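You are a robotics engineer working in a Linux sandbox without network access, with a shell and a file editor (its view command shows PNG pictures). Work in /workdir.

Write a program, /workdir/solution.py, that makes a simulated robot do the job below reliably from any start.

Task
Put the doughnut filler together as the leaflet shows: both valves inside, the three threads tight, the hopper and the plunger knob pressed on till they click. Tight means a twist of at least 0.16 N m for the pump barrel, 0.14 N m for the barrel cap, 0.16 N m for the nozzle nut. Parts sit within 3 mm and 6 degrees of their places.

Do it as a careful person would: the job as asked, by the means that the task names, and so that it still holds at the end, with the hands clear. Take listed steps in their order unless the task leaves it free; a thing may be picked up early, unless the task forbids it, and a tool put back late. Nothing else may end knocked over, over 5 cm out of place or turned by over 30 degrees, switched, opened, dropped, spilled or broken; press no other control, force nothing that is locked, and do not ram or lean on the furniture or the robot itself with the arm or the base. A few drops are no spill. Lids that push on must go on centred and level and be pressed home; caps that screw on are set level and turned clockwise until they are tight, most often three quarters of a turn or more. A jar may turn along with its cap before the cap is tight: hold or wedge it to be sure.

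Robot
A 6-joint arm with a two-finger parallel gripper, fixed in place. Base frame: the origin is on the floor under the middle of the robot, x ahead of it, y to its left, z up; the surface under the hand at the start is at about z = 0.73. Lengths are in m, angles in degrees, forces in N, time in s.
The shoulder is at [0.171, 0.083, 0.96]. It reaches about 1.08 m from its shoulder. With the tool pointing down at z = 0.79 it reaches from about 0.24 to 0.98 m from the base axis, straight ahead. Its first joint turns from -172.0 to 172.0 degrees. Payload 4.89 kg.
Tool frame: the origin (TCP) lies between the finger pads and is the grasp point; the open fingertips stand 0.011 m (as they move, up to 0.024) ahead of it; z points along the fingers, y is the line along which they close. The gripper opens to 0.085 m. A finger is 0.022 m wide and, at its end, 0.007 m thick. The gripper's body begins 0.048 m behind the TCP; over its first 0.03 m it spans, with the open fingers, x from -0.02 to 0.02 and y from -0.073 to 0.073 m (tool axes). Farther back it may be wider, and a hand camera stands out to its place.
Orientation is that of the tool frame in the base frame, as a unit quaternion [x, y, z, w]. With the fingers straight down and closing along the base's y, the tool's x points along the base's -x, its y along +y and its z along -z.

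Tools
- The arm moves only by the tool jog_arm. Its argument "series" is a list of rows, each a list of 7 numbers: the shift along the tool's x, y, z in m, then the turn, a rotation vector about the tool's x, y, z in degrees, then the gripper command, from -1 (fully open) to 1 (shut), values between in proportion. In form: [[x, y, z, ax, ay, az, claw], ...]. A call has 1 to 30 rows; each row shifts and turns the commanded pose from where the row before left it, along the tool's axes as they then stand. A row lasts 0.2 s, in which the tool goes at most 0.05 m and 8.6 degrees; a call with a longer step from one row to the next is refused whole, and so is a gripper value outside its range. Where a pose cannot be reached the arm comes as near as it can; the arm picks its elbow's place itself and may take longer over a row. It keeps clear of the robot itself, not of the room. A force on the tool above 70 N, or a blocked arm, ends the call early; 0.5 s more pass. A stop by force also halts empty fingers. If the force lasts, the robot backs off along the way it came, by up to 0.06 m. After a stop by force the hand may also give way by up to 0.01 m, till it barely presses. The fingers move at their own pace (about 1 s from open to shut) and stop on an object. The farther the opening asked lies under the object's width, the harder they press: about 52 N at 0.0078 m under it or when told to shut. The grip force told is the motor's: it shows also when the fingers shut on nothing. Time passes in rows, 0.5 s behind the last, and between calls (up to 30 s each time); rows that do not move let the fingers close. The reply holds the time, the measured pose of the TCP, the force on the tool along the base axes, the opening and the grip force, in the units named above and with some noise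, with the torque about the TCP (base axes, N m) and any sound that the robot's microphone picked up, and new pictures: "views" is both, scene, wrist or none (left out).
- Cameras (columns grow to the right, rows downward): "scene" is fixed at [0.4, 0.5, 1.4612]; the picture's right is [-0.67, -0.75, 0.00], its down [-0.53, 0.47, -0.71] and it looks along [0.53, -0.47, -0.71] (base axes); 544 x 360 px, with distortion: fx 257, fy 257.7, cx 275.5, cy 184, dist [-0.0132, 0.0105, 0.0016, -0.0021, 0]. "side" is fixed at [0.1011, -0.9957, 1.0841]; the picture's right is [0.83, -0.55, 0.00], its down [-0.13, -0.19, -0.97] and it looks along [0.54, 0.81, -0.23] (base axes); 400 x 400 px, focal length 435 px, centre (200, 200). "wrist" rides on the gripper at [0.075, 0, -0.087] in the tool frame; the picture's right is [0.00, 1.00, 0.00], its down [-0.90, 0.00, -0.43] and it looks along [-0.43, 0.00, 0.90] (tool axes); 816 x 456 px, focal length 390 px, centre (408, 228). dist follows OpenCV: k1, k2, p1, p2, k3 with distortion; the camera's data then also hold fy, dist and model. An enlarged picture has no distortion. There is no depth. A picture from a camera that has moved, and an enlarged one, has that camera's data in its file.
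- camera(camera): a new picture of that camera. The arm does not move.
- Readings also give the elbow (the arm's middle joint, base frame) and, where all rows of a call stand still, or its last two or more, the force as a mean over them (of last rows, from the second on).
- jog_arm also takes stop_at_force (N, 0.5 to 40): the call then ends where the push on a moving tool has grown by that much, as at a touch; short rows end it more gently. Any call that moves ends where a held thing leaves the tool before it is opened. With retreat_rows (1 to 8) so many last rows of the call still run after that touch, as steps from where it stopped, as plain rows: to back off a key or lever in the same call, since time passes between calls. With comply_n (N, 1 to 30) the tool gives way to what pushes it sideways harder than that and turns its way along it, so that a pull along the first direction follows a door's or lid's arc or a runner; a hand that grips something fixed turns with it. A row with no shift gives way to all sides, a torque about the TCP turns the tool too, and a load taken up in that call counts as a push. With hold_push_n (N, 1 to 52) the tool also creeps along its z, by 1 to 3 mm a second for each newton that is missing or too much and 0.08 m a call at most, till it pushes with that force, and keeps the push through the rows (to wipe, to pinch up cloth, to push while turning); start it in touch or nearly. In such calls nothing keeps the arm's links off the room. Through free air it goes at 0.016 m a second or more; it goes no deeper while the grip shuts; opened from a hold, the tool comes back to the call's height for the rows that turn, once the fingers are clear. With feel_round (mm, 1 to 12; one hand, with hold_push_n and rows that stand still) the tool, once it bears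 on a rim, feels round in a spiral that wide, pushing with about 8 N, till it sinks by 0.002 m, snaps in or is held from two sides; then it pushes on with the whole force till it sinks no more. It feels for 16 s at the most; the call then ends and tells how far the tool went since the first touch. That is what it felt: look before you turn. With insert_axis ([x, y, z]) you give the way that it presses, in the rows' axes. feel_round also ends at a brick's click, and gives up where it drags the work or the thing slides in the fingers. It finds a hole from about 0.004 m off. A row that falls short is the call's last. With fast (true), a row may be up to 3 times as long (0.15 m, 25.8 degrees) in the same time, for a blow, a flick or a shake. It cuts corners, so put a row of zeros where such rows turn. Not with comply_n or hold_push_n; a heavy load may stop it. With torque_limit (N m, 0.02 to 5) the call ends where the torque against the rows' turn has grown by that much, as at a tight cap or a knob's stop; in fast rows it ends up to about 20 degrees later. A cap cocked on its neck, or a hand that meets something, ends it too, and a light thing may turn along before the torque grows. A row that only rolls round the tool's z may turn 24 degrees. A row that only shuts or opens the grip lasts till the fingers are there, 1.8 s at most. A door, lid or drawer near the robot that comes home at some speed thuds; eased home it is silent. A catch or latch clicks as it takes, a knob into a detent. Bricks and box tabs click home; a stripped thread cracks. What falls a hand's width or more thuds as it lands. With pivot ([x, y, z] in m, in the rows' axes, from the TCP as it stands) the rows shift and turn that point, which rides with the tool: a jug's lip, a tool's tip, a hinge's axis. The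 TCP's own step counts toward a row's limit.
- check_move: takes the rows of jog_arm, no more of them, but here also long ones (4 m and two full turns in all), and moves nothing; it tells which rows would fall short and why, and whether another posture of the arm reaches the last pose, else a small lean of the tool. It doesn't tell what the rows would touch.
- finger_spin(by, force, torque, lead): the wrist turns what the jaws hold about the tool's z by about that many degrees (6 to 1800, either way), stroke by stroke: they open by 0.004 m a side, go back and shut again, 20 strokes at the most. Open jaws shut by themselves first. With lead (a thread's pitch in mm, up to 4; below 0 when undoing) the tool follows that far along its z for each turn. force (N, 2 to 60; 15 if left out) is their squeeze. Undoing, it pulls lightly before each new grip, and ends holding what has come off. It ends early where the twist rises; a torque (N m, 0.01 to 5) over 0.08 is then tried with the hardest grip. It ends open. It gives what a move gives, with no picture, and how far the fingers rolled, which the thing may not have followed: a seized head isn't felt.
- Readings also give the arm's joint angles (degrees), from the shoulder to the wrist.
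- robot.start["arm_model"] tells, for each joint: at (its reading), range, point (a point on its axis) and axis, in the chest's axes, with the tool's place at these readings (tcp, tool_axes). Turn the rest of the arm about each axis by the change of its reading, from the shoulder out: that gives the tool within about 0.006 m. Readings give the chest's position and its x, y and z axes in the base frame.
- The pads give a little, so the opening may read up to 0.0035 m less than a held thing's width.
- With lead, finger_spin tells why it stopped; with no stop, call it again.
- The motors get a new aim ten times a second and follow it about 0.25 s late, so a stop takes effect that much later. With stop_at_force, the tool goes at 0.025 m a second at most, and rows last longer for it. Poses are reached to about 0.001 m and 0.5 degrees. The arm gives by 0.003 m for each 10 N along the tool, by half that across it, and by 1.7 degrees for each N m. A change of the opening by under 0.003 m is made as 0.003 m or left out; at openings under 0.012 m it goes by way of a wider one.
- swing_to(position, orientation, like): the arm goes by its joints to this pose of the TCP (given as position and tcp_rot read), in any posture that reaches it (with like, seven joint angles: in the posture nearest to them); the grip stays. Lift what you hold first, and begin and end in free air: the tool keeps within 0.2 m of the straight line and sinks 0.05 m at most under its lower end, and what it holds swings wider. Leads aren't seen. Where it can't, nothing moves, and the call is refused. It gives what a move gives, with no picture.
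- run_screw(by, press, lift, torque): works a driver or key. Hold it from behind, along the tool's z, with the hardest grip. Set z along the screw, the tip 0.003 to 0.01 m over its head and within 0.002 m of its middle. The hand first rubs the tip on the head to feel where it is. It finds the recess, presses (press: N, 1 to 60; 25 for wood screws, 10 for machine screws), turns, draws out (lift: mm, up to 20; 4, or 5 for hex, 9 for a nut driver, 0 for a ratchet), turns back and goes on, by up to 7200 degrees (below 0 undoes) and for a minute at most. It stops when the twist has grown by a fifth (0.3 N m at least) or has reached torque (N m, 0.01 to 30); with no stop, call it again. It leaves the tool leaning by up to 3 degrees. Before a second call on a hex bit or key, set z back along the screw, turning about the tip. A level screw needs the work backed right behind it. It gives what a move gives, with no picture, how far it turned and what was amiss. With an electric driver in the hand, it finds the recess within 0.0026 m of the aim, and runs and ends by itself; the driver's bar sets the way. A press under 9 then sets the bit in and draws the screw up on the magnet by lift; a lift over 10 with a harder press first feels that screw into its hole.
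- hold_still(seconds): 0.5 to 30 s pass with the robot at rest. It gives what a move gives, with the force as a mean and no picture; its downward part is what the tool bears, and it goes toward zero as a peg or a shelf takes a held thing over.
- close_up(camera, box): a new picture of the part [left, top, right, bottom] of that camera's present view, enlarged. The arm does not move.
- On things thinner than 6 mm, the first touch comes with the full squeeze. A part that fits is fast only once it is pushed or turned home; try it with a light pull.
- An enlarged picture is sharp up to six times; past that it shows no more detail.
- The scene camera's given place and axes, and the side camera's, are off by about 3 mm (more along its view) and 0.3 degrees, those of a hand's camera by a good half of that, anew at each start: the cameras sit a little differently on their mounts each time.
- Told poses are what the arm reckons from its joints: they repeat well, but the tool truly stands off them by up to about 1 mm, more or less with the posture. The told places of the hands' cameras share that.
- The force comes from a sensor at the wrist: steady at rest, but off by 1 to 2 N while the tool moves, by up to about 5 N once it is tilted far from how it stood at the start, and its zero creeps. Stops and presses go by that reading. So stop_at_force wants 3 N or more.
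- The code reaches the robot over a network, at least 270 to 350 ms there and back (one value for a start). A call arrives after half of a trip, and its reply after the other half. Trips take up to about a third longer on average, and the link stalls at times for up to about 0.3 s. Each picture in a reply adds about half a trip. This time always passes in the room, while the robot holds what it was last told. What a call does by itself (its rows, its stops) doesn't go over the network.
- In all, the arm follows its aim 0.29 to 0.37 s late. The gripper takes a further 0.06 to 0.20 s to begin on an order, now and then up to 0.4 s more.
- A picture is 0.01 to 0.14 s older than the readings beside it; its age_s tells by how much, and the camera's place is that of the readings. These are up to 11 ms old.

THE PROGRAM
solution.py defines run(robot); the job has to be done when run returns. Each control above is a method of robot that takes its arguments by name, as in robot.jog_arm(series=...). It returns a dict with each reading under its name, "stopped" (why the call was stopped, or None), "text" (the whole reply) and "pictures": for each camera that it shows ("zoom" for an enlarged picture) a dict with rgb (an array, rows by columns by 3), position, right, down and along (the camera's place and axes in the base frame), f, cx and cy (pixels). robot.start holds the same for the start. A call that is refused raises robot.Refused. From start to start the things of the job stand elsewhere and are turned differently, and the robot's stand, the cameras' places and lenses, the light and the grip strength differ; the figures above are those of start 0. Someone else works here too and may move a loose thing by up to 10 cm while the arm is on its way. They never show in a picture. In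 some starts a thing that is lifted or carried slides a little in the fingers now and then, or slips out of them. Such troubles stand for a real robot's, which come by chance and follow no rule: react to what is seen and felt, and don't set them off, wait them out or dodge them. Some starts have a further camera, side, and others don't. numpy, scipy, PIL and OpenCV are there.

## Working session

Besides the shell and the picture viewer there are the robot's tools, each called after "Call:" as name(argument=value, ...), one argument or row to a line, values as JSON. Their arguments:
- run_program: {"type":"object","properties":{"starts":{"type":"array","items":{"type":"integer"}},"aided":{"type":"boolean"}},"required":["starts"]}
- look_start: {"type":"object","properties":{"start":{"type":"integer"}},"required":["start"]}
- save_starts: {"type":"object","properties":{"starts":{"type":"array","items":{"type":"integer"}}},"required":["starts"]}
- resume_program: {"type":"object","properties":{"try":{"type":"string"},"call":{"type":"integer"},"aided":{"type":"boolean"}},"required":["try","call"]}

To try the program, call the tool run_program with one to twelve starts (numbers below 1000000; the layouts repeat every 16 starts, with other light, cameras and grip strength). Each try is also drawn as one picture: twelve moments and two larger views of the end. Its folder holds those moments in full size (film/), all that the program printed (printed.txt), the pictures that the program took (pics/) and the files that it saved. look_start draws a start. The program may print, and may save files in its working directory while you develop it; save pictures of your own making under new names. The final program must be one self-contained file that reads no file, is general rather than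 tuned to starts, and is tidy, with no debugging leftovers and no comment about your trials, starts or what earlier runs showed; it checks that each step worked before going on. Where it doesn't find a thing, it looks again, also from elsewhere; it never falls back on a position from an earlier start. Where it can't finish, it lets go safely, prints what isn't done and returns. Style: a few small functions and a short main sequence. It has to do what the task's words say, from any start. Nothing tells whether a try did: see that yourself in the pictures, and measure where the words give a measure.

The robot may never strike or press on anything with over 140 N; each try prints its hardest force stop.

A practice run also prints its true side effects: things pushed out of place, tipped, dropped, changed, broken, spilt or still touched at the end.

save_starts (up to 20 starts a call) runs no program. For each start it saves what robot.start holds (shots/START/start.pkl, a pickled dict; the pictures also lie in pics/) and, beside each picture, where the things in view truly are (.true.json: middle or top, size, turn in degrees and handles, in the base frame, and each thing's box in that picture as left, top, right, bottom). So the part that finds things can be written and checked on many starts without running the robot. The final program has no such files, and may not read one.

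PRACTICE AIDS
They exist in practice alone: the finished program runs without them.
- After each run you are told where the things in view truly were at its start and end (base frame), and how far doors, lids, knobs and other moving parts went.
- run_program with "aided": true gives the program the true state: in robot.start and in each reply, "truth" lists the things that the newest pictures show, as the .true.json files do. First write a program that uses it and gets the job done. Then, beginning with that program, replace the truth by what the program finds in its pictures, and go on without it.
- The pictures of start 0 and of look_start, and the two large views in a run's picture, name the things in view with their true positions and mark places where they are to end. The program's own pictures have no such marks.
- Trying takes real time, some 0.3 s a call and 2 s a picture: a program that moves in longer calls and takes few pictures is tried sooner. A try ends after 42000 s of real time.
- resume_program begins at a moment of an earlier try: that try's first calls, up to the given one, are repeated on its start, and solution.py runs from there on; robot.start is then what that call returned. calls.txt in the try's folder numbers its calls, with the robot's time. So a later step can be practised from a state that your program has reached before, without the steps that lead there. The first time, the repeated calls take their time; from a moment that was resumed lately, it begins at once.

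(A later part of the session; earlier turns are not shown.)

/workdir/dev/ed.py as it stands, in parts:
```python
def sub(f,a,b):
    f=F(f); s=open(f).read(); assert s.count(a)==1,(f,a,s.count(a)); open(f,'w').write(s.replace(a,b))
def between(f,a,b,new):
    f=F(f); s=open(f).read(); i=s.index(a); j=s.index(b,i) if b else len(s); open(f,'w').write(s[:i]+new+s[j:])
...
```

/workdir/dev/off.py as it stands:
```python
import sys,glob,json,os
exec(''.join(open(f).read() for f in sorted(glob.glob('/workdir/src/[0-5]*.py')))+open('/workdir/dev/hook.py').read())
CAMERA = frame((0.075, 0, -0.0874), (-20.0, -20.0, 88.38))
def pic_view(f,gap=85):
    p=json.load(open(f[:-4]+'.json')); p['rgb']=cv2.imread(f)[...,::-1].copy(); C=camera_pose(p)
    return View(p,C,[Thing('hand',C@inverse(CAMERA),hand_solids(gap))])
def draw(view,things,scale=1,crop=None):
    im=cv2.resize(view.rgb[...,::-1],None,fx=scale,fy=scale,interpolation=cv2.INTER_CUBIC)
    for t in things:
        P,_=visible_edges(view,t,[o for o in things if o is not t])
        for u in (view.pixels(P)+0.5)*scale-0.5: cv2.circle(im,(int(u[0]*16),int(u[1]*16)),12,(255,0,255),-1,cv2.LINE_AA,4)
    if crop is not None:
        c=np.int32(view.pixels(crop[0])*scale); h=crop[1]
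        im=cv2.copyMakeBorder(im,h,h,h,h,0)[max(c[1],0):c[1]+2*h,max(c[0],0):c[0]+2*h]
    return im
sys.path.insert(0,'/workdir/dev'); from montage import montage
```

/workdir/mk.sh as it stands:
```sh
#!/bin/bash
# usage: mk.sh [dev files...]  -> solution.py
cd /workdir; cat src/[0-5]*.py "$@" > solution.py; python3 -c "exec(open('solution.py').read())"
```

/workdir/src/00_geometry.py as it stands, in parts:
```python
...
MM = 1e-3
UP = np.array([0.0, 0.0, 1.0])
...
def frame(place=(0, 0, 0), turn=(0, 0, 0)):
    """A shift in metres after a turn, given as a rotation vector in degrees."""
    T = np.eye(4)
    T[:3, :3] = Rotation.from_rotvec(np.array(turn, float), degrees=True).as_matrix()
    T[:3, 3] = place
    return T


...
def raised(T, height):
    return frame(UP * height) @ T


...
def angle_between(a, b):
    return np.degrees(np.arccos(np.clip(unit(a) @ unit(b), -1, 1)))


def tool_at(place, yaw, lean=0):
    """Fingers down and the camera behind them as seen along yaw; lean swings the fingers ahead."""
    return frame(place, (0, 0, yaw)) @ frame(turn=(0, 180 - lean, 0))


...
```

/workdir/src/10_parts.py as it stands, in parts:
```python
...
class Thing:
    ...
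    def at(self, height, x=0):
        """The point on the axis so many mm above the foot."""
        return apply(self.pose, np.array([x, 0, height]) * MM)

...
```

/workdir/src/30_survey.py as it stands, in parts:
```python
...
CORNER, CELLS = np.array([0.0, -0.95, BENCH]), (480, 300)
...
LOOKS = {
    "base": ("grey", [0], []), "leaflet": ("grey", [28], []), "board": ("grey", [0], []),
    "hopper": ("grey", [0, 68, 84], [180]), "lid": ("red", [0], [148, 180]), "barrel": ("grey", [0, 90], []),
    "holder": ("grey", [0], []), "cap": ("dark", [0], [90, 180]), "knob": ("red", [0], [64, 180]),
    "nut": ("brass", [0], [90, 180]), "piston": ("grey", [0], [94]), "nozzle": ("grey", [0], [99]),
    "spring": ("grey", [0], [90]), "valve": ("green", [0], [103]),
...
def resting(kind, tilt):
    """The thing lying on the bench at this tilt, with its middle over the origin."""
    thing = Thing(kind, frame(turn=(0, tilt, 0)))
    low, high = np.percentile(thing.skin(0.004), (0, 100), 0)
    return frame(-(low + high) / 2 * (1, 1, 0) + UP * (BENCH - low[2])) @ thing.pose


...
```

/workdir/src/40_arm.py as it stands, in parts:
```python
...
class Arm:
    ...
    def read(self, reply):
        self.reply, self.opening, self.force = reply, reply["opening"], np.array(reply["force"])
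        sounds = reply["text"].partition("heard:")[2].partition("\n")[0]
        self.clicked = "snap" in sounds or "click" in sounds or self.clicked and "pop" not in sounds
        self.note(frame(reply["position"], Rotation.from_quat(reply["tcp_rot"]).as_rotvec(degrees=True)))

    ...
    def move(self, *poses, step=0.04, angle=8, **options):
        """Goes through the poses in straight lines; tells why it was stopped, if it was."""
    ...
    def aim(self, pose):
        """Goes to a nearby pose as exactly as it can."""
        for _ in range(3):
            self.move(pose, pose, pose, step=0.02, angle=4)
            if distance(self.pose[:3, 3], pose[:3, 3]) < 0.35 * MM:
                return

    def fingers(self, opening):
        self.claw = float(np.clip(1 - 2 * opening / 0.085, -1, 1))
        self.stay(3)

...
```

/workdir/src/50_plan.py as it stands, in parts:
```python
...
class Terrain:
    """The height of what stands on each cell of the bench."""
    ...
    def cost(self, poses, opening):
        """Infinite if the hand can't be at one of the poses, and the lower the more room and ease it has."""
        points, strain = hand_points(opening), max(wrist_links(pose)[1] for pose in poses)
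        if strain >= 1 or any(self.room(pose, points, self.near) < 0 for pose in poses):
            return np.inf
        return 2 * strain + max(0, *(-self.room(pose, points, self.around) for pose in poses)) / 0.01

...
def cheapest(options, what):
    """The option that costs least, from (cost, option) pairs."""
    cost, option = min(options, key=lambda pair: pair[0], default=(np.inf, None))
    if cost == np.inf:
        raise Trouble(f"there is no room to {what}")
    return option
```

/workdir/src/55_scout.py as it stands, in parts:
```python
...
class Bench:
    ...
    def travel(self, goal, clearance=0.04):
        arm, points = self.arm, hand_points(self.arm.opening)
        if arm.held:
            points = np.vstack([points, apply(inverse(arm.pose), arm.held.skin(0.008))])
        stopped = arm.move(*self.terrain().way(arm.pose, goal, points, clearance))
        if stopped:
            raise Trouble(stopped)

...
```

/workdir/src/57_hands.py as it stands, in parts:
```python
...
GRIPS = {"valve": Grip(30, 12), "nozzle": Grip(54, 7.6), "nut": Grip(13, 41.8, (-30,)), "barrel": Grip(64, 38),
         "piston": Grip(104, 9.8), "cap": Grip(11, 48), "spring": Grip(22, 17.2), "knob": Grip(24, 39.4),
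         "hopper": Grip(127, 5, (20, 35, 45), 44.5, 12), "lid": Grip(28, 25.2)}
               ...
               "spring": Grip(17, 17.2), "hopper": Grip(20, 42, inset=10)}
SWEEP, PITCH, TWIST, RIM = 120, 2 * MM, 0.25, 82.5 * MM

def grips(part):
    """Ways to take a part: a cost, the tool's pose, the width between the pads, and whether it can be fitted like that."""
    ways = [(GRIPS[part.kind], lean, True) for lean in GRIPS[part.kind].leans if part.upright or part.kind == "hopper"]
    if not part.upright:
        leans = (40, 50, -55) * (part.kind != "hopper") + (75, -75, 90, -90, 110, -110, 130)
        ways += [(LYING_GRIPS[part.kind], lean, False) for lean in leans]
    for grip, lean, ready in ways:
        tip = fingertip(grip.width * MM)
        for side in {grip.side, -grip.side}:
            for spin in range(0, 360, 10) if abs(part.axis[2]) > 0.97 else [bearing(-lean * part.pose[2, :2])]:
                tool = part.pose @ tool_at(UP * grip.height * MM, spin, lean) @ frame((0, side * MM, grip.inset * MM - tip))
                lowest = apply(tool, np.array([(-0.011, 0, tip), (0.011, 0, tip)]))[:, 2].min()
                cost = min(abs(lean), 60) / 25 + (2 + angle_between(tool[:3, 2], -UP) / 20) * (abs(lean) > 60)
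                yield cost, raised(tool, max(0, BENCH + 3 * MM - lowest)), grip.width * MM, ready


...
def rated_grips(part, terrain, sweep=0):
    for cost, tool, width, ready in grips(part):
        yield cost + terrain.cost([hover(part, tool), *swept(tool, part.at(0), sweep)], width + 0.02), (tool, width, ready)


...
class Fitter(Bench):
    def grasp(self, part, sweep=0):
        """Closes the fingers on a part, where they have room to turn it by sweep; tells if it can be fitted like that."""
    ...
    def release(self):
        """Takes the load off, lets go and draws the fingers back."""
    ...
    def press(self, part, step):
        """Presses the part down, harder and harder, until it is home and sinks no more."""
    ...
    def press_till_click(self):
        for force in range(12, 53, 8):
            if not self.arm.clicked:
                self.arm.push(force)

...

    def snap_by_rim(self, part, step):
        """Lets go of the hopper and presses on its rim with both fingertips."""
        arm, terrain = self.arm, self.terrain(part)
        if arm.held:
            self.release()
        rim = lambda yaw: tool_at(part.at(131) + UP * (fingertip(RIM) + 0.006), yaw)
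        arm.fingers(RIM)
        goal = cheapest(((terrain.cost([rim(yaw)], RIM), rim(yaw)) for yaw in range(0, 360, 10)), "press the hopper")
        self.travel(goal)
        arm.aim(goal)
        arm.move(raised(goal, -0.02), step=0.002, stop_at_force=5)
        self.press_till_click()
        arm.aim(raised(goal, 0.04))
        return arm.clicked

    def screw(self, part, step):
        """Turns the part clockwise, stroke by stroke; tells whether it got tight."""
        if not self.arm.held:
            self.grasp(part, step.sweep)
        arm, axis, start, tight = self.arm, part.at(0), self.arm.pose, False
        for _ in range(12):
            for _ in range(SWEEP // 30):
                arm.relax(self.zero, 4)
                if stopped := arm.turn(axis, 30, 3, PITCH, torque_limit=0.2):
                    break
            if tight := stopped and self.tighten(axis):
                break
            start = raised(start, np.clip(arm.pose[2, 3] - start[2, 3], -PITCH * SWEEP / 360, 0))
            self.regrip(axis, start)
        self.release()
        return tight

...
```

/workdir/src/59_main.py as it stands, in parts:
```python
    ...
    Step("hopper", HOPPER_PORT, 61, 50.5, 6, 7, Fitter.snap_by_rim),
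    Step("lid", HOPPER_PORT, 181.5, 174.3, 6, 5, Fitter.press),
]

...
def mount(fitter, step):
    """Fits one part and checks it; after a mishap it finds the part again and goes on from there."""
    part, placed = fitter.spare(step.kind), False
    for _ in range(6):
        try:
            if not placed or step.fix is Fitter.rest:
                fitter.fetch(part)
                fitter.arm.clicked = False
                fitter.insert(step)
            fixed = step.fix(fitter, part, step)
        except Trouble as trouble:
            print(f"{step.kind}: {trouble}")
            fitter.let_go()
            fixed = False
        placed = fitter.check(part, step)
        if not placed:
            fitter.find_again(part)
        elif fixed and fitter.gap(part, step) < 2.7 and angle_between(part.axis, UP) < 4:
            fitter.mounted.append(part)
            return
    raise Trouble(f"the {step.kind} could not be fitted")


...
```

```bash
cd /workdir && cat src/20_vision* src/30_survey*; cat dev/ed.py dev/sum.sh dev/t_plan.py
```

```text
# ---------------------------------------------------------------- fitting a thing's edges to pictures

def camera_pose(picture):
    axes = np.column_stack([picture["right"], picture["down"], picture["along"]])
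    return frame(picture["position"], Rotation.from_matrix(axes).as_rotvec(degrees=True))


class View:
    """A picture without distortion, with the camera's pose and the hand that hides part of it."""

    def __init__(self, picture, pose, hand=()):
        self.rgb, self.pose, self.hand = picture["rgb"], pose, hand
        self.lens = np.array([[picture["f"], 0, picture["cx"] - 0.5], [0, picture["f"], picture["cy"] - 0.5], [0, 0, 1]])

    @property
    def eye(self):
        return self.pose[:3, 3]

    @property
    def projection(self):
        return self.lens @ inverse(self.pose)[:3]

    def pixels(self, points):
        p = apply(self.projection, points)
        return np.float32(p[..., :2] / np.maximum(p[..., 2:], 1e-3))

    def pixel_size(self, point):
        return np.linalg.norm(point - self.eye) / self.lens[0, 0]

    def shows(self, points):
        uv = self.pixels(points)
        return ((uv > 3) & (uv < np.array(self.rgb.shape[1::-1]) - 4)).all(-1)

    def cover(self, things, grow):
        """Mask of the pixels that these things take up."""
        mask = np.zeros(self.rgb.shape[:2], np.uint8)
        for thing in things:
            for solid in thing.solids:
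                points = apply(thing.pose, solid.skin(0.01))
                ahead = points[(points - self.eye) @ self.pose[:3, 2] > 0.02]
                if len(ahead):
                    cv2.fillConvexPoly(mask, cv2.convexHull(np.int32(self.pixels(ahead))), 1)
        return cv2.dilate(mask, np.ones((2 * grow + 1,) * 2)) > 0

    @lru_cache(16)
    def slopes(self, blur):
        """The products of the picture's gradients, in units of its grain."""
        tone = cv2.GaussianBlur(np.sqrt(np.float32(self.rgb) + 4), (0, 0), blur)
        dy, dx = np.gradient(tone, axis=(0, 1))
        tensor = np.dstack([cv2.transform(product, np.ones((1, 3))) for product in (dx * dx, dx * dy, dy * dy)])
        return tensor / np.float32(np.percentile(tensor[..., 0] + tensor[..., 2], 35) * 10 + (0.06 / blur) ** 2)

    def edge_strength(self, points, tangents, spots, blur):
        """How clearly edges run at spots[i] the way the edge at points[i] does."""
        tx, ty = unit(self.pixels(points + tangents * MM) - self.pixels(points)).T[..., None]
        xx, xy, yy = cv2.remap(self.slopes(max(1, round(blur))), self.pixels(spots), None, cv2.INTER_CUBIC).transpose(2, 0, 1)
        along = xx * tx * tx + 2 * xy * tx * ty + yy * ty * ty
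        return np.maximum(xx + yy - 5 * along, 0)


def visible_edges(view, thing, others):
    points, tangents = thing.edges(view.eye)
    keep = view.shows(points) & (points[:, 2] > BENCH - 3 * MM)
    for other in [thing, *view.hand[:1], *others]:
        if np.linalg.norm(other.middle - thing.middle) < 0.3:
            keep[keep] = ~other.hides(points[keep], view.eye)
    return points[keep], tangents[keep]


def edge_gaps(view, thing, others, reach):
    """Visible edge points, their normals, the gaps to the edges in the picture, and weights."""
    points, tangents = visible_edges(view, thing, others)
    if len(points) < 10:
        return np.zeros((0, 3)), np.zeros((0, 3)), np.zeros(0), np.zeros(0)
    normals = unit(np.cross(tangents, view.eye - points))
    pixel = view.pixel_size(points.mean(0))
    steps = np.linspace(-1, 1, 61) * max(2 * reach, 3 * pixel)
    strength = view.edge_strength(points, tangents, points[:, None] + normals[:, None] * steps[:, None], reach / pixel / 6)
    clarity = strength / (1 + strength)
    peaks = (strength >= np.roll(strength, 1, 1)) & (strength > np.roll(strength, -1, 1))
    peaks[:, [0, -1]] = False
    best = np.argmax(peaks * clarity * np.exp(-2 * (steps / steps[-1]) ** 2), 1)
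    return points, normals, steps[best], (peaks * clarity)[np.arange(len(best)), best]


def robust_solve(jacobian, gaps, weights, scale, prior, so_far):
    """The change that best closes the gaps, where a total change of prior's size is to be expected."""
    change = np.zeros(len(prior))
    for _ in range(6):
        w = weights / (1 + ((gaps - jacobian @ change) / scale) ** 2) / scale ** 2 / 4
        change = np.linalg.solve(jacobian.T * w @ jacobian + np.diag(prior ** -2.0), jacobian.T @ (w * gaps) - so_far / prior ** 2)
    return change


def motion_rows(points, normals, axes):
    """How far a shift (m) and a turn (degrees) in these axes carry the points along their normals."""
    points, normals = apply(inverse(axes), points), normals @ axes[:3, :3]
    return np.hstack([normals, np.radians(np.cross(points, normals))])


def moved_in(axes, motion):
    return axes @ motion @ inverse(axes)


def moved(pose, axes, change):
    return moved_in(axes, frame(change[:3], change[3:6])) @ pose


def fit(thing, views, others, axes, play, reaches=(1.5, 0.8, 0.4, 0.3)):
    """Moves the thing onto its edges, by about play (mm, degrees) in the axes; tells the share that match."""
    prior, total = np.array(play) * [MM, MM, MM, 1, 1, 1], np.zeros(6)
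    pixel = min(view.pixel_size(thing.at(0)) for view in views)
    for reach in reaches:
        points, normals, gaps, weights = map(np.concatenate, zip(*[edge_gaps(v, thing, others, reach * MM) for v in views]))
        if len(points) == 0:
            return 0.0
        jacobian = motion_rows(points, normals, axes)
        change = robust_solve(jacobian, gaps, weights, max(reach * MM, pixel) / 2, prior, total)
        thing.pose, total = moved(thing.pose, axes, change), total + change
    return weights @ np.exp(-((gaps - jacobian @ change) / max(0.5 * MM, pixel)) ** 2) / (len(gaps) + 15 * len(views))


def right_way_round(barrel, views):
    """The barrel's pose, turned end for end if its ribs, which lie nearer to its foot, say so."""
    poses = [barrel.pose, barrel.pose @ about(UP * barrel.size / 2, (180, 0, 0))]
    return max(poses, key=lambda pose: fit(Thing("ribs", pose), views, [barrel], pose, (0.2, 0.2, 0.7, 0.01, 0.01, 0.01), (0.8, 0.4)))


def calibrate(base, views, camera):
    """Fits the base, and the camera's seat on the hand, to views from several sides; gives the seat's correction."""
    prior = np.array([5 * MM, 5 * MM, 1e-6, 1e-3, 1e-3, 3, 2 * MM, 2 * MM, 2.5 * MM, 0.2, 0.2, 0.2])
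    mount, total, lens = np.eye(4), np.zeros(12), frame(camera[:3, 3])
    for reach in (3, 2, 1.5, 1, 0.7, 0.5, 0.4, 0.3):
        ports, rows = Thing("base", base.pose, base.solids[2:]), []
        for view in views:
            points, normals, gaps, weights = edge_gaps(view, base if reach > 1 else ports, [], reach * MM)
            rows.append(np.column_stack([motion_rows(points, normals, base.pose),
                                         -motion_rows(points, normals, view.hand[0].pose @ lens), gaps, weights]))
        rows = np.vstack(rows)
        change = robust_solve(rows[:, :12], rows[:, 12], rows[:, 13], reach * MM / 2, prior, total)
        base.pose, mount, total = moved(base.pose, base.pose, change), moved(mount, lens, change[6:]), total + change
        for view in views:
            view.pose = moved(view.pose, view.hand[0].pose @ lens, change[6:])
    return mount


# ---------------------------------------------------------------- finding the things on the bench

CELL, LAYER = 0.004, 0.008
CORNER, CELLS = np.array([0.0, -0.95, BENCH]), (480, 300)
COLOURS = ["grey", "dark", "red", "brass", "green"]

# Colour, and the tilts at which a thing rests on the bench; the first ones are the usual ones.
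LOOKS = {
    "base": ("grey", [0], []), "leaflet": ("grey", [28], []), "board": ("grey", [0], []),
    "hopper": ("grey", [0, 68, 84], [180]), "lid": ("red", [0], [148, 180]), "barrel": ("grey", [0, 90], []),
    "holder": ("grey", [0], []), "cap": ("dark", [0], [90, 180]), "knob": ("red", [0], [64, 180]),
    "nut": ("brass", [0], [90, 180]), "piston": ("grey", [0], [94]), "nozzle": ("grey", [0], [99]),
    "spring": ("grey", [0], [90]), "valve": ("green", [0], [103]),
}

# Where in another thing a part may stand.
STANDS = {("piston", "holder"): [(0, 0, 4)], ("hopper", "board"): [(13, -45, 6.5), (-13, 45, 6.5)],
          ("valve", "board"): [(13, -45, 4), (-13, 45, 4)]}


def ramp(value, zero, one):
    return np.clip((value - zero) / (one - zero), 0, 1)


def tints(rgb):
    red, green, blue = np.log(np.float32(rgb) + 2).transpose(2, 0, 1)
    return np.dstack([red - green, blue - green, green])


def bench_tint(views):
    samples = np.vstack([tints(view.rgb[::5, ::5]).reshape(-1, 3) for view in views])
    counts, reds, blues = np.histogram2d(samples[:, 0], samples[:, 1], 30, [(-0.6, -0.06), (-0.5, 0.1)])
    i, j = np.unravel_index(counts.argmax(), counts.shape)
    return np.median(samples[np.hypot(samples[:, 0] - reds[i], samples[:, 1] - blues[j]) < 0.08], 0)


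def colours(view, bench):
    """How much each pixel is of each of COLOURS, and last, of the bench's colour."""
    red, blue, light = (tints(cv2.GaussianBlur(view.rgb, (0, 0), 0.6)) - bench).transpose(2, 0, 1)
    shade = ramp(light, -0.2, -1)
    bare = ramp(np.hypot(red + 0.1 * shade, blue + 0.06 * shade), 0.12 + 0.04 * shade, 0.05 + 0.04 * shade)
    grey = (1 - bare) * ramp(np.hypot(red - 0.18, blue - 0.1), 0.28, 0.18)
    return np.float32(np.dstack([grey, grey * ramp(light, 0, -0.4), ramp(red, 0.5, 0.8) * ramp(blue, -0.3, -0.1),
                                 ramp(red, 0.15, 0.3) * ramp(blue, -0.15, -0.45), ramp(red, -0.12, -0.3), bare]))


def onto_level(view, image, height):
    """The image as it falls on the grid of cells at a height above the bench."""
    cells = np.array([[CELL, 0, CORNER[0]], [0, CELL, CORNER[1]], [0, 0, BENCH + height], [0, 0, 1]])
    mapping = view.projection @ cells
    level = cv2.warpPerspective(image, mapping, CELLS[::-1], flags=cv2.INTER_LINEAR | cv2.WARP_INVERSE_MAP)
    rows, columns = np.ogrid[:CELLS[0], :CELLS[1]]
    level[mapping[2, 0] * columns + mapping[2, 1] * rows + mapping[2, 2] <= 0] = 0
    return level


def cells_of(points):
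    column, row = np.round((points[..., :2] - CORNER[:2]) / CELL).astype(int).T
    return np.clip(row.T, 0, CELLS[0] - 1), np.clip(column.T, 0, CELLS[1] - 1)


def widened(heights, by):
    size = 2 * round(by / CELL) + 1
    return cv2.dilate(heights, cv2.getStructuringElement(cv2.MORPH_ELLIPSE, (size, size)))


def height_map(things):
    heights = np.zeros(CELLS, np.float32)
    for thing in things:
        skin = thing.skin(0.003)
        np.maximum.at(heights, cells_of(skin), np.float32(skin[:, 2] - BENCH))
    return heights


def resting(kind, tilt):
    """The thing lying on the bench at this tilt, with its middle over the origin."""
    thing = Thing(kind, frame(turn=(0, tilt, 0)))
    low, high = np.percentile(thing.skin(0.004), (0, 100), 0)
    return frame(-(low + high) / 2 * (1, 1, 0) + UP * (BENCH - low[2])) @ thing.pose


def ring_around(points):
    """Spots just outside these points as seen from above, about as many to each side."""
    corners = points[cv2.convexHull(np.float32(points[:, :2]), returnPoints=False)[:, 0]]
    ring = np.vstack([line(a, b, CELL)[0] + 2 * CELL * unit(np.cross(b - a, UP)) for a, b in zip(corners, np.roll(corners, -1, 0))])
    bearings = bearing(((ring - (ring.min(0) + ring.max(0)) / 2)[:, :2] / np.ptp(ring[:, :2], axis=0)).T)
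    return ring[[np.argmin(np.abs(wrap(bearings - b))) for b in range(0, 360, 9)]]


def settle(thing, views, others, reaches=(1.5, 0.8, 0.4, 0.3)):
    """Fits a thing that rests on something."""
    play = (5, 5, 0.02, 0.02, 0.02, 5) if abs(thing.axis[2]) > 0.9999 else (5, 5, 0.5, 3, 3, 8)
    return fit(thing, views, others, frame(thing.middle), play, reaches)


class Survey:
    """What several views agree on: the colour of each cell of the space above the bench."""

    def __init__(self, views, bench):
        self.views, self.images = views, []
        sums, best = np.zeros((14, *CELLS, len(COLOURS) + 2), np.float32), 0
        for view in views:
            seen = np.float32(~view.cover(view.hand, 4))[..., None]
            image = np.dstack([colours(view, bench) * seen, seen])
            for k, layer in enumerate(sums):
                layer += onto_level(view, image, k * LAYER)
            best = np.maximum(best, onto_level(view, image, 0)[..., -2:])
            self.images.append(np.float16(image[..., -2:]))
        sums /= sums[..., -1:] + 0.2
        self.volume, (self.bare, self.seen) = np.moveaxis(sums[..., :-1], -1, 0), np.moveaxis(best, -1, 0)

    def guesses(self, kind, tilt, known):
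        """Scores and poses at which the thing has its colour all over and the bench around it."""
        thing, colour = Thing(kind, resting(kind, tilt)), LOOKS[kind][0]
        skin, boxy = np.random.default_rng(0).permutation(thing.skin(0.003)), isinstance(thing.solids[0], Box)
        skin[:, 2] = np.minimum(skin[:, 2], BENCH + (LAYER if boxy else 0.1))
        alike = widened(height_map([o for o in known if LOOKS[o.kind][0] == colour or o.kind == "leaflet"]), CELL) > 0
        taken = widened(height_map(known), CELL) > 0
        inside = np.ascontiguousarray((self.volume[COLOURS.index(colour)] + 1j) * np.float32(np.where(alike, 0.1, 1)))
        inside[(np.arange(len(inside))[:, None, None] + 0.7) * LAYER < height_map(known)] = 1j - 1
        outside = np.ascontiguousarray(np.where(taken, np.complex64(0.07 + 0.1j), np.minimum(2 * self.volume[-1], 1) + 1j))
        stride = 1 if thing.size < 0.1 else 2
        likely = (self.volume[COLOURS.index(colour), :4].max(0) > 0.15) & (widened(self.bare, 0.02 + thing.size / 4) > 0.9)
        rows, columns = stride * np.array(np.nonzero(likely[::stride, ::stride]))
        turns = np.arange(0, 360, min(10, 1 / thing.size)) if tilt % 180 or boxy else np.zeros(1)
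        scores, ring = np.ones((len(turns), len(rows)), np.float32), ring_around(skin)
        for k, turn in enumerate(turns):
            for points, image, power in ((skin[:100], inside, 3 if boxy else 1), (ring, outside, 2)):
                steps = np.round(apply(frame(-UP * BENCH, (0, 0, turn)), points) / (CELL, CELL, LAYER))
                offsets = np.int32(steps @ (1, CELLS[1], CELLS[0] * CELLS[1]))
                mean = image.take(np.int32(rows * CELLS[1] + columns)[:, None] + offsets, mode="clip").mean(1)
                scores[k] *= np.maximum(mean.real / (mean.imag + 0.07), 0) ** power
        while scores.size and scores.max() > 0.02:
            k, best = np.unravel_index(scores.argmax(), scores.shape)
            place = CORNER * (1, 1, 0) + (columns[best] * CELL, rows[best] * CELL, 0)
            if kind != "leaflet" or abs(wrap(turns[k] - bearing(place))) < 70:
                yield scores[k, best], frame(place, (0, 0, turns[k])) @ thing.pose
            scores[np.ix_(np.abs(wrap(turns - turns[k])) < 15, np.hypot(rows - rows[best], columns - columns[best]) < 4)] = 0

    def match(self, thing, known):
        """Fits the thing to the nearest views; tells the share of its edges that match."""
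        views = sorted((v for v in self.views if v.shows(thing.middle)), key=lambda v: v.pixel_size(thing.middle))[:5]
        score = settle(thing, views, known, np.geomspace(2 + min(50 * thing.size, 7), 1, 5)) if views else 0
        return settle(thing, views, known, (4, 3, 2, 1.5, 1)) if score > 0.17 else score

    def find(self, kind, known, tilts):
        """How well the best matching thing of this kind matches, and that thing."""
        def poses():
            yield from (other.pose @ frame(np.array(place) * MM) for other in known for place in STANDS.get((kind, other.kind), ()))
            guesses = [guess for tilt in tilts for guess in islice(self.guesses(kind, tilt, known), 15)]
            yield from (pose for _, pose in sorted(guesses, key=lambda guess: -guess[0])[:30])
            yield from [about(thing.middle, UP * turn) @ thing.pose for _, thing in found[:3] for turn in (-10, 10, -20, 20)]

        found = []
        for pose in poses():
            thing = Thing(kind, pose)
            score = self.match(thing, known)
            if all(np.linalg.norm(thing.middle - other.middle) > 0.015 for other in known):
                found = sorted([*found, (score, thing)], key=lambda f: -f[0])
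            if len(found) > 6 and found[0][0] > 0.38:
                break
        return found[0] if found else (0, None)

    def clutter(self, known):
        """Heights of whatever else stands about: nothing stands where some view sees the bench or a known thing."""
        bare = [np.float32(np.maximum(image[..., 0], view.cover(known, 4) * image[..., 1])) for view, image in zip(self.views, self.images)]
        top = np.argwhere(cv2.erode(self.bare, np.ones((5, 5))) > 0.9)[:, ::-1]
        blocked = self.seen > 0.9
        floor = hull_mask([*top, cells_of(np.zeros(3))[::-1]]) & ~hull_mask(top)
        blocked &= ~floor & (widened(np.float32(hull_mask(top)), 0.06) > 0)
        tall = cv2.blur(self.volume[0, 0], (9, 9)) > 0.5
        heights = np.zeros(CELLS, np.float32)
        for height in np.arange(0, 0.3, 0.015):
            blocked &= np.max([onto_level(view, image, height) for view, image in zip(self.views, bare)], 0) < 0.5
            heights += 0.015 * (blocked & (tall | (height < 0.085)))
        return cv2.morphologyEx(heights, cv2.MORPH_OPEN, np.ones((3, 3)))


def hull_mask(cells):
    return cv2.fillConvexPoly(np.zeros(CELLS, np.uint8), cv2.convexHull(np.int32(cells)), 1) > 0
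def sub(f,a,b):
    f=F(f); s=open(f).read(); assert s.count(a)==1,(f,a,s.count(a)); open(f,'w').write(s.replace(a,b))
def between(f,a,b,new):
    f=F(f); s=open(f).read(); i=s.index(a); j=s.index(b,i) if b else len(s); open(f,'w').write(s[:i]+new+s[j:])
def F(f):
    import glob
    return glob.glob(f'/workdir/src/{f}*.py')[0] if isinstance(f,str) and f.isdigit() else f
#!/bin/bash
# usage: sum.sh 019 -> one line per start
for d in /workdir/runs/$1_start*; do echo -n "${d##*start}: "; awk '
/^CHECK/{printf "%s%s:%s ",substr($2,1,3),($3=="True"?"":"-NO"),$4}
/ tighten /{if($2!="True")printf "[loose] "}
/heard/&&/~/{match($0,/heard: [a-z, ]*/); printf "<%s> ",substr($0,RSTART+7,RLENGTH-7)}
/!!/{printf "\n   %s | ",$0}
/force on the tool passed|blocked/{printf "[FORCE] "}
/left the tool/{if($0!~/w8[0-9]/)printf "[LEFT] "}
/^ push.*feel/{printf "feel "}
/check_held/{if($4+0<0.4||$(NF-4)+0>2.5)printf "(held %s %s %sdeg) ",$2,$4,$(NF-4)}
/^STATE/{t=$4} END{print "t=" t}' $d/log.txt; done
exec(open('/workdir/dev/off.py').read())
class FakeArm(Arm):
    def __init__(s): s.held=None; s.opening=0.085; s.pose=tool_at((0.4,0,1.1),0)
def layout(s):
    seen={}
    for f in sorted(glob.glob(f'shots/{s}/pics/*.true.json')):
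        T=json.load(open(f)); T=T if isinstance(T,list) else T.get('things',T)
        for x in T:
            if x['name'] in KINDS and x['name'] not in('leaflet','draining board'): seen[(x['name'],tuple(x['centre']))]=x
    things=[from_truth(x) for x in seen.values()]
    for f in glob.glob('tmp/known*.pkl'):
        if int(f[9:11])%16==s:
            K=pickle.load(open(f,'rb')); things+=[Thing(k,p) for k,p in K if k in('leaflet','board')]; break
    return things
if __name__=='__main__':
  for s in map(int,sys.argv[1:]):
    f=Fitter.__new__(Fitter); f.arm=FakeArm(); f.things=layout(s); f.mounted=[]; f.clutter=np.zeros(CELLS,np.float32)
    f.surface=np.zeros(CELLS,np.float32); f.surface[60:400,80:240]=1
    f.base=[t for t in f.things if t.kind=='base'][0]; out=[]
    todo=[None]*int(f.hemmed_in(f.spare('hopper')))+STEPS
    for step in todo:
        part=f.spare(step.kind if step else 'hopper'); txt=part.kind[:4]; t0=time.time()
        try:
            for _ in range(4):
                c,tool,width,ready=cheapest(((k,(k,*o)) for k,o in rated_grips(part,f.terrain(part))),'take'); ready=ready and step
                f.arm.pose=tool; f.arm.hold(part); f.arm.opening=width; lean=angle_between(-part.axis,tool[:3,2])
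                seats=[(0,frame(f.base.at(step.seat,step.x),UP*y)) for y in range(0,360,10)] if ready else [(cost + far, pose) for far, spot in f.free_spots(part) for cost, pose in rests(part.kind, spot, f.terrain())]
                depth=(step.entry-step.seat)*MM if ready else 0.004; sweep=step.sweep if ready else 0
                terrain=f.terrain(*f.on_axis(seats[0][1][:3,3])); arm=f.arm
                poses = lambda seat: [raised(arm.holding(seat), depth + 0.02), *swept(raised(arm.holding(seat), 0.004), seat[:3, 3], sweep)]
                c2,seat=cheapest(((k:=cost + terrain.cost(poses(seat), arm.opening + 0.014), (k,seat)) for cost, seat in seats),'set')
                d=distance(part.at(0),seat[:3,3]); part.pose=seat; arm.held=None
                if lean>1 or c>1 or c2>1: txt+=f' L{lean:.0f}/{c:.1f}>T{angle_between(UP,part.axis):.0f}/{c2:.1f}'+(f'({d:.2f})' if not ready else '')
                if ready or not step: break
            else: txt+=' ***LOOP'
        except Trouble as e: txt+=' ***'+str(e)[-4:]; f.arm.held=None
        if step: f.mounted.append(part)
        if time.time()-t0>8: txt+=f' {time.time()-t0:.0f}s'
        if len(txt)>4: out.append(txt)
    print(s,' | '.join(out),flush=True)
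```

```bash
cd /workdir && cat dev/hook.py dev/dbg.py dev/k1.py dev/resume.py dev/p1.py dev/p0.py; ls runs | tail -30; df -h /workdir | tail -1; free -m
```

```text
# ================= dev helpers
import pickle,time
NAMES={'base':'filler base','nozzle':'filling nozzle','nut':'nozzle nut','barrel':'pump barrel','cap':'barrel cap','spring':'return spring','knob':'plunger knob','lid':'hopper lid','holder':'piston holder','board':'draining board'}
KINDS={NAMES.get(k,k):k for k in SOLIDS}
def middle_of(t):
    s=apply(inverse(t.pose),t.skin(0.01)); return apply(t.pose,(s.min(0)+s.max(0))/2)
def from_truth(x):
    k=KINDS[x['name']]; t=Thing(k,frame(turn=(0,0,x['yaw']))@frame(turn=(0,x['tilt'],0)))
    t.pose=frame(np.array(x['centre'])-middle_of(t))@t.pose
    return t
SHOT=[0]
def shot(view,things,tag):
    im=view.rgb[...,::-1].copy()
    for t in things:
        P,_=visible_edges(view,t,[o for o in things if o is not t])
        for u in view.pixels(P): cv2.circle(im,(int(u[0]*16),int(u[1]*16)),14,(255,0,255),-1,cv2.LINE_AA,4)
    SHOT[0]+=1; cv2.imwrite(f'o{SHOT[0]:03d}_{tag}.jpg',im,[1,92])
def mm(v): return np.round(np.asarray(v)*1e3,1).tolist()
def rd(v,n=1): return np.round(v,n).tolist()
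def extra(arm):
    skip=('time','position','tcp_rot','force','ft_torque','opening','finger_force','joint angles','elbow','chest','joints allow')
    return ' | '.join(l for l in arm.reply['text'].split('\n') if l and not l.startswith(skip))[:400].replace('the force on the tool changed by as much as was asked; the commanded pose now lies on the row\'s line, as far along as the tool got','F')
def state(arm,tag):
    print(tag,'z',mm(arm.pose[2,3]-BENCH),'F',rd(arm.force),'T',rd(arm.reply['ft_torque'],3),'w',mm(arm.opening),arm.reply['finger_force'],extra(arm))


# ================= dev logging (not part of the final program)
import sys
LOG=open('log.txt','w') if __name__!='__main__' else None
def log(*a):
    print(*a,file=LOG,flush=True)
def after(cls,name,f):
    g=getattr(cls,name)
    def w(self,*a,**k):
        try: r=g(self,*a,**k)
        except Trouble as e:
            if not getattr(e,'seen',0): log('  !!',name,e)
            e.seen=1; raise
        f(self,r,*a,**k); return r
    setattr(cls,name,w)
def st(arm): return f"t{arm.reply['time']:.0f} z{mm(arm.pose[2,3]-BENCH)} F{rd(arm.force)} w{mm(arm.opening)}/{arm.reply['finger_force']:.0f}"
_fit=fit; QUIET=[0]; VIEWS=[]; KEEP=()
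def fit(thing,views,others,axes,play,reaches=(1.5,0.8,0.4,0.3)):
    p0,a0=thing.at(0),thing.axis; sc=_fit(thing,views,others,axes,play,reaches)
    if not QUIET[0]:
        f=sys._getframe(1)
        while f.f_code.co_name in('settle','follow_base','fit_held','<lambda>','<listcomp>','w'): f=f.f_back
        who=f.f_code.co_name
        if thing.kind!='base' or sc<0.4 or distance(p0,thing.at(0))>0.001: shot(views[0],[thing],thing.kind+'_'+who)
        log(f'   fit#{SHOT[0]}',thing.kind,who,rd(sc,2),'moved',mm(thing.at(0)-p0),rd(angle_between(a0,thing.axis)),'tilt',rd(angle_between(UP,thing.axis)),'z',mm(thing.at(0)[2]-BENCH))
        if thing.kind in KEEP: VIEWS.append((thing.kind,who,thing.pose,[(v.rgb,v.lens,v.pose,v.hand[0].pose) for v in views])); pickle.dump(VIEWS,open('views.pkl','wb'))
    return sc
_find=Survey.find
def find(self,kind,known,tilts):
    QUIET[0]=1; r=_find(self,kind,known,tilts); QUIET[0]=0
    log('  find',kind,rd(r[0],2),r[1] and (mm(r[1].middle),rd(angle_between(UP,r[1].axis),0)),len(self.views)); return r
Survey.find=find
def rdlog(s,r,reply):
    e=extra(s)
    if reply.get('stopped') or any(w in reply['text'] for w in('sound','click','thud','crack','hear','short','felt','sank')): log('    ~',st(s),e.replace('mean force','mf')[:300])
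after(Arm,'read',rdlog)
after(Fitter,'grasp',lambda s,r,p,*a:log(' grasp',p.kind,st(s.arm),'inhand',mm(s.arm.in_hand[:3,3]),'lean',rd(angle_between(-UP,s.arm.pose[:3,2]),0)))
after(Fitter,'lower',lambda s,r,seat,*a:log(' lower gap',mm((s.arm.held.at(0)-seat[:3,3])[2]),'off',mm((s.arm.held.at(0)-seat[:3,3])[:2]),'tilt',rd(angle_between(UP,seat[:3,2]),0),st(s.arm)))
after(Fitter,'check',lambda s,r,p,step:log('CHECK',p.kind,r,rd(s.gap(p,step)),'tilt',rd(angle_between(UP,p.axis)),st(s.arm)))
after(Fitter,'tighten',lambda s,r,*a:log(' tighten',r))
after(Arm,'push',lambda s,r,f,**k:log(' push',f,'feel' if k else '',st(s),'foot',s.held and mm(s.held.at(0)[2]-BENCH),'' if s.reply['stopped'] else extra(s)[:200]))
after(Bench,'take_stock',lambda s,r,k:(log('STOCK mount',mm(apply(s.arm.mount,UP*0.04)-UP*0.04),rd(turn_of(s.arm.mount),2)),keep_state(s)))
for n in('insert','regrip','fetch','find_again','let_go'): after(Fitter,n,lambda *a:None)
def turnlog(s,r,point,deg,rate,*a,**k):
    if deg>0:
        L=np.r_[s.force,s.reply['ft_torque']+np.cross(s.pose[:3,3]-point,s.force)]-FITTER[0].zero
        log(f'    turn {deg:.1f} yaw {bearing(s.pose[:3,1]):.1f} z{mm(s.pose[2,3]-BENCH)} F{rd(L[:3])} T{rd(L[3:],2)}')
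after(Arm,'turn',turnlog)
FITTER=[]; after(Bench,'__init__',lambda s,r,robot:FITTER.append(s))
def keep_state(f):
    n=len(f.mounted); log(f'STATE {n} time',f.arm.reply['time'])
    pickle.dump(dict(things=[(t.kind,t.pose) for t in f.things],mounted=[f.things.index(t) for t in f.mounted],clutter=f.clutter,tint=f.tint,surface=f.surface,mount=f.arm.mount,camera=f.arm.camera),open(f'state{n}.pkl','wb'))
def load_state(f,S):
    f.things=[Thing(*t) for t in S['things']]; f.base=f.things[0]; f.mounted=[f.things[i] for i in S['mounted']]
    f.clutter,f.tint,f.surface,f.arm.mount,f.arm.camera=S['clutter'],S['tint'],S['surface'],S['mount'],S['camera']
_mount=mount
def mount(f,step):
    _mount(f,step); keep_state(f)
KEEP=()


def run(robot):
    S=pickle.load(open(STATE,'rb'))
    if 'pictures' not in robot.start or 'wrist' not in robot.start['pictures']:
        robot.start['pictures']=robot.camera(camera='wrist')['pictures']
    fitter=Fitter(robot); load_state(fitter,S)
    try:
        if not fitter.mounted: make_room(fitter, fitter.spare("hopper"))
        for step in STEPS[len(fitter.mounted):UNTIL]:
            mount(fitter, step)
    except (Trouble, robot.Refused) as trouble:
        fitter.let_go()
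        print(f"Stopped: {trouble}. Not done:", ", ".join(step.kind for step in STEPS[len(fitter.mounted):]))


def run(robot):
    S=pickle.load(open('/workdir/runs/020_start101/state9.pkl','rb'))
    robot.start['pictures']=robot.camera(camera='wrist')['pictures']
    f=Fitter(robot); load_state(f,S); arm=f.arm; step=STEPS[9]
    part=f.spare('hopper'); part.pose=frame(f.base.at(51.5,HOPPER_PORT)); arm.claw=1.0; arm.hold(part); f.zero=np.r_[0,1,-1,0,0,0]
    def pushes():
        for force in range(12,53,8):
            arm.push(force); print(force,st(arm),rd(arm.reply['ft_torque'],2),extra(arm).partition('|')[2][:60])
    if MODE=='pinch':
        for force in range(12,53,8):
            if not arm.clicked: arm.push(force); print(force,st(arm),rd(arm.reply['ft_torque'],2),extra(arm).partition('|')[2][:60])
        f.release(); print('released',arm.clicked)
    else:
        f.release(); terrain=f.terrain(part)
        for w,side in MODE:
            rim=lambda yaw: tool_at(part.at(131)+UP*(fingertip(w*MM)+0.006),yaw)@frame((0,side*MM,0))
            arm.fingers(w*MM)
            goal=cheapest(((terrain.cost([rim(yaw)],w*MM),rim(yaw)) for yaw in range(0,360,10)),'press')
            f.travel(goal); arm.aim(goal); arm.move(raised(goal,-0.075),step=0.003,stop_at_force=5); print('touch',w,side,st(arm))
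            pushes()
            arm.aim(raised(goal,0.04)); print('lifted',arm.clicked)
    print(f.check(part,step),f.gap(part,step),arm.clicked)
MODE=[(60,0),(40,0),(0,44.5),(85,0)]
017_start21
018_start64
018_start66
018_start69
018_start70
018_start75
018_start79
019_start80
019_start81
019_start83
019_start84
019_start86
019_start87
019_start88
019_start89
019_start90
019_start92
019_start93
019_start94
020_start100
020_start101
020_start102
020_start105
020_start106
020_start107
020_start110
020_start111
020_start99
021_start101
022_start101
/dev/vda        252G  4.4G   77G   6% /
               total        used        free      shared  buff/cache   available
Mem:            3984         322        3682          13         207        3662
Swap:              0           0           0
```

```bash
cd /workdir && dev/sum.sh 020 | cut -c1-700; grep -A14 "STATE 10" runs/020_start100/log.txt | cut -c1-220
```

```text
100: val:2.0 val:1.2 noz:1.0 nut:1.6 (held barrel 0.36 0.0deg) (held barrel 0.45 8.5deg) bar:0.2 pis:0.5 feel cap:1.1 spr:-2.5 <snap> kno:1.3 
     !! grasp the fingers missed the hopper | hop-NO:-34.5 (held hopper 0.22 0.0deg) (held hopper 0.52 13.6deg) (held hopper 0.8 2.9deg) <snap > hop:-0.1 lid:0.4 t=2272.9
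101: 
     !! grasp the fingers missed the valve | val-NO:-40.9 val:0.5 val:0.6 noz:0.2 nut:1.0 bar:0.1 pis:0.0 cap:0.3 spr:1.1 <snap> kno:0.7 <snap> <pop > hop:-0.3 <snap> hop:-0.3 lid:-0.0 t=2246.6
102: val:1.2 val:0.9 noz:0.4 nut:1.3 bar:0.3 pis:0.7 feel cap:0.6 spr:-0.5 <snap> kno:0.7 <snap> hop:0.1 lid:0.0 t=1979.4
105: val:1.4 val:1.8 noz:0.1 nut:1.6 bar:0.1 pis:0.6 cap:1.0 spr:-1.0 (held knob 0.24 0.0deg) <snap> kno:0.3 <snap> hop:-0.0 lid:0.4 t=1978.2
106: val:1.7 val:2.0 noz:0.8 nut:1.9 bar:0.9 pis:0.9 feel cap:1.1 spr:-1.5 <snap> kno:1.1 <snap> hop:0.2 lid:0.3 t=2055.8
107: val:1.5 val:1.4 noz:0.6 nut:1.2 bar:0.3 pis:1.0 feel cap:0.9 spr:-1.0 <snap> kno:0.4 <snap> hop:0.1 lid:0.5 t=1917.8
110: val:1.2 
     !! grasp the valve is not where it was | val-NO:-41.1 val:1.2 noz:0.6 nut:1.3 bar:0.5 pis:0.9 cap:0.9 spr:-0.7 <snap> kno:0.9 feel <snap> hop:0.1 lid:0.4 t=2288.0
111: val:0.2 val:0.1 noz:-0.1 nut:1.1 bar:0.1 pis:0.7 cap:0.2 
     !! grasp the spring is not where it was | spr-NO:-120.9 
     !! grasp there is no room to take the spring | spr-NO:-120.9 
     !! grasp there is no room to take the spring | spr-NO:-120.9 
     !! grasp there is no room to take the spring | spr-NO:-120.9 
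     !! grasp there is no room to take the spring | spr-NO:-120.9 
     !! grasp there is no room to take the spring | spr-NO:-120.9 t=1816.1
99: val:0.9 val:1.1 noz:0.6 nut:0.7 bar:0.1 pis:0.4 cap:0.7 spr:-1.0 <snap> kno:0.5 feel <snap> hop:0.1 lid:0.4 t=1981.0
STATE 10 time 2198.7
   fit#102 lid grasp 0.69 moved [1.3, 0.7, 0.0] 0.0 tilt 0.0 z -0.0
   fit#103 lid grasp 0.44 moved [0.6, -0.5, 0.0] 0.0 tilt 0.1 z -0.6
 grasp lid t2222 z44.8 F[0.7, -0.5, 0.2] w25.6/54 inhand [-0.0, 0.3, 45.4] lean 0.0
   fit#104 lid check_held 0.71 moved [1.3, -0.4, 0.0] 0.0 tilt 0.0 z 29.2
   fit#105 lid check_held 0.75 moved [1.2, -0.5, 0.5] 0.3 tilt 0.3 z 29.7
   fit#106 lid check_held 0.73 moved [0.1, -0.0, 0.0] 0.0 tilt 0.2 z 200.7
   fit#106 base insert 0.68 moved [-0.1, 0.8, 0.0] 0.0 tilt 0.0 z -0.0
   fit#107 hopper insert 0.61 moved [0.5, -0.3, -0.0] 0.0 tilt 0.1 z 50.4
    ~ t2241 z219.2 F[0.8, -0.4, 0.7] w25.6/54 stopped in row 9: F
 lower gap 0.1 off [0.2, -0.2] tilt 0.0 t2241 z219.2 F[0.8, -0.4, 0.7] w25.6/54
 push 12  t2245 z219.2 F[-1.5, -0.6, 11.3] w25.6/53 foot 174.3 mean force: [-1.36, -0.53, 10.57]
 push 20  t2248 z219.2 F[-3.1, -0.8, 20.1] w25.6/54 foot 174.3 mean force: [-3.09, -0.64, 19.08]
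   fit#107 base check 0.44 moved [-0.1, -0.4, 0.0] 0.0 tilt 0.0 z -0.0
   fit#108 lid check 0.62 moved [0.5, -0.4, 0.1] 1.6 tilt 1.7 z 174.3
```

```bash
cd /workdir && cat > /tmp/e.py <<'EOF'
exec(open('/workdir/dev/ed.py').read())
between('57','    def snap_by_rim','    def screw','''    def snap_by_rim(self, part, step):
        """Lets go of the hopper, dips the half-open fingers into it and presses on its rim with their knuckles."""
        arm, terrain, rim = self.arm, self.terrain(part), self.base.at(step.seat + 131, step.x)
        if arm.held:
            self.release()
        arm.fingers(0.04)
        dips = [tool_at(rim - UP * 0.02, yaw) for yaw in range(0, 360, 10)]
        above = raised(cheapest(((terrain.cost([dip], 0.04), dip) for dip in dips), "press the hopper"), 0.055)
        self.travel(above)
        arm.aim(above)
        arm.move(raised(above, -0.07), step=0.003, stop_at_force=5)
        self.press_till_click()
        arm.aim(raised(above, 0.01))
        return arm.clicked

    def cover(self, part, step):
        """Presses the lid on, and the hopper home again if that has come loose meanwhile."""
        if not self.arm.held:
            self.grasp(part)
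        self.press_till_click()
        return self.press(part, step) and self.arm.clicked

''')
sub('57','SWEEP, PITCH, TWIST, RIM = 120, 2 * MM, 0.25, 82.5 * MM','SWEEP, PITCH, TWIST = 120, 2 * MM, 0.25')
sub('57','''    if not part.upright:
        leans = (40''','''    if part.upright:
        ways += [(GRIPS[part.kind], lean, False) for lean in (40, 55) if part.kind != "hopper"]
    else:
        leans = (40''')
sub('57','''                cost = min(abs(lean), 60) / 25 + (2 + angle_between(tool[:3, 2], -UP) / 20) * (abs(lean) > 60)
                yield cost, raised(''','''                cost = min(abs(lean), 60) / 25 + (2 + angle_between(tool[:3, 2], -UP) / 20) * (abs(lean) > 60)
                yield cost + 2 * (part.upright and not ready), raised(''')
sub('59','6, 5, Fitter.press),\n]','6, 5, Fitter.cover),\n]')
sub('59','''                fitter.arm.clicked = False
''','''                fitter.arm.clicked &= step.fix is Fitter.cover
''')
EOF
python3 /tmp/e.py && ./mk.sh dev/hook.py dev/dbg.py dev/k1.py && head -30 dev/off.py && cat > dev/t_far.py <<'EOF'
exec(open('/workdir/dev/off.py').read())
ter=Terrain([],np.zeros(CELLS,np.float32))
for kind in GRIPS:
    out=[]
    for tilt in sum(LOOKS[kind][1:],[]):
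        txt=f'T{tilt}:'
        for r in (0.25,0.3,0.9,0.95,1.0,1.05,1.1):
            worst=0
            for yaw in (range(0,360,45) if tilt%180 else [0]):
                p=Thing(kind,frame((r*np.cos(.27),r*np.sin(.27),0),UP*yaw)@resting(kind,tilt))
                c,o=min(rated_grips(p,ter),key=lambda x:x[0]); worst=max(worst,c)
            txt+=f' {worst:.1f}'+('' if o[2] or tilt else '*')
        out.append(txt)
    print(kind,' | '.join(out),flush=True)
EOF
time python3 dev/t_far.py
```

```text
import sys,glob,json,os
exec(''.join(open(f).read() for f in sorted(glob.glob('/workdir/src/[0-5]*.py')))+open('/workdir/dev/hook.py').read())
CAMERA = frame((0.075, 0, -0.0874), (-20.0, -20.0, 88.38))
def pic_view(f,gap=85):
    p=json.load(open(f[:-4]+'.json')); p['rgb']=cv2.imread(f)[...,::-1].copy(); C=camera_pose(p)
    return View(p,C,[Thing('hand',C@inverse(CAMERA),hand_solids(gap))])
def draw(view,things,scale=1,crop=None):
    im=cv2.resize(view.rgb[...,::-1],None,fx=scale,fy=scale,interpolation=cv2.INTER_CUBIC)
    for t in things:
        P,_=visible_edges(view,t,[o for o in things if o is not t])
        for u in (view.pixels(P)+0.5)*scale-0.5: cv2.circle(im,(int(u[0]*16),int(u[1]*16)),12,(255,0,255),-1,cv2.LINE_AA,4)
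    if crop is not None:
        c=np.int32(view.pixels(crop[0])*scale); h=crop[1]
        im=cv2.copyMakeBorder(im,h,h,h,h,0)[max(c[1],0):c[1]+2*h,max(c[0],0):c[0]+2*h]
    return im
sys.path.insert(0,'/workdir/dev'); from montage import montage
valve T0: 4.7* 1.9 0.0 0.4 1.1 2.6 5.2* | T103: inf inf 5.0 6.0 inf inf inf
nozzle T0: 2.5 1.8 0.1 0.4 1.1 2.7 5.1* | T99: inf 7.8 5.1 5.7 7.8 inf inf
nut T0: 2.2 1.2 1.4 1.6 1.9 2.5 5.3* | T90: inf 7.4 4.6 5.9 8.3 inf inf | T180: 6.9 6.9 7.5 7.6 7.5 7.8 8.5
barrel T0: 2.4 1.8 0.1 0.5 1.1 2.7 5.1* | T90: inf 8.3 4.7 6.0 8.3 inf inf
piston T0: 1.9 1.4 0.4 0.6 1.2 2.8 4.9* | T94: inf 8.0 5.1 6.0 8.1 inf inf
cap T0: 4.7* 2.0 0.0 0.4 1.1 2.7 5.3* | T90: inf 7.4 4.6 5.9 8.2 inf inf | T180: 6.9 6.9 7.5 7.6 7.5 7.8 8.5
spring T0: 4.7* 1.9 0.0 0.4 1.1 2.6 5.2* | T90: inf 7.3 4.5 5.8 8.2 inf inf
knob T0: 4.7* 1.9 0.0 0.4 1.1 2.7 5.2* | T64: inf 7.3 5.0 5.7 inf inf inf | T180: 6.9 6.9 7.5 7.6 7.5 7.8 8.5
hopper T0: 1.6 1.2 0.8 0.8 1.0 1.6 2.8 | T68: 6.5 6.3 4.8 5.9 8.5 inf inf | T84: 6.1 5.7 5.0 5.8 8.6 inf inf | T180: 6.9 6.9 7.5 7.6 7.6 7.8 8.3
lid T0: 4.7* 1.9 0.0 0.4 1.1 2.6 5.2* | T148: inf inf inf inf inf inf inf | T180: 6.9 6.9 7.5 7.6 7.6 7.8 8.4
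real	0m15.207s
user	0m15.369s
sys	0m0.032s
```

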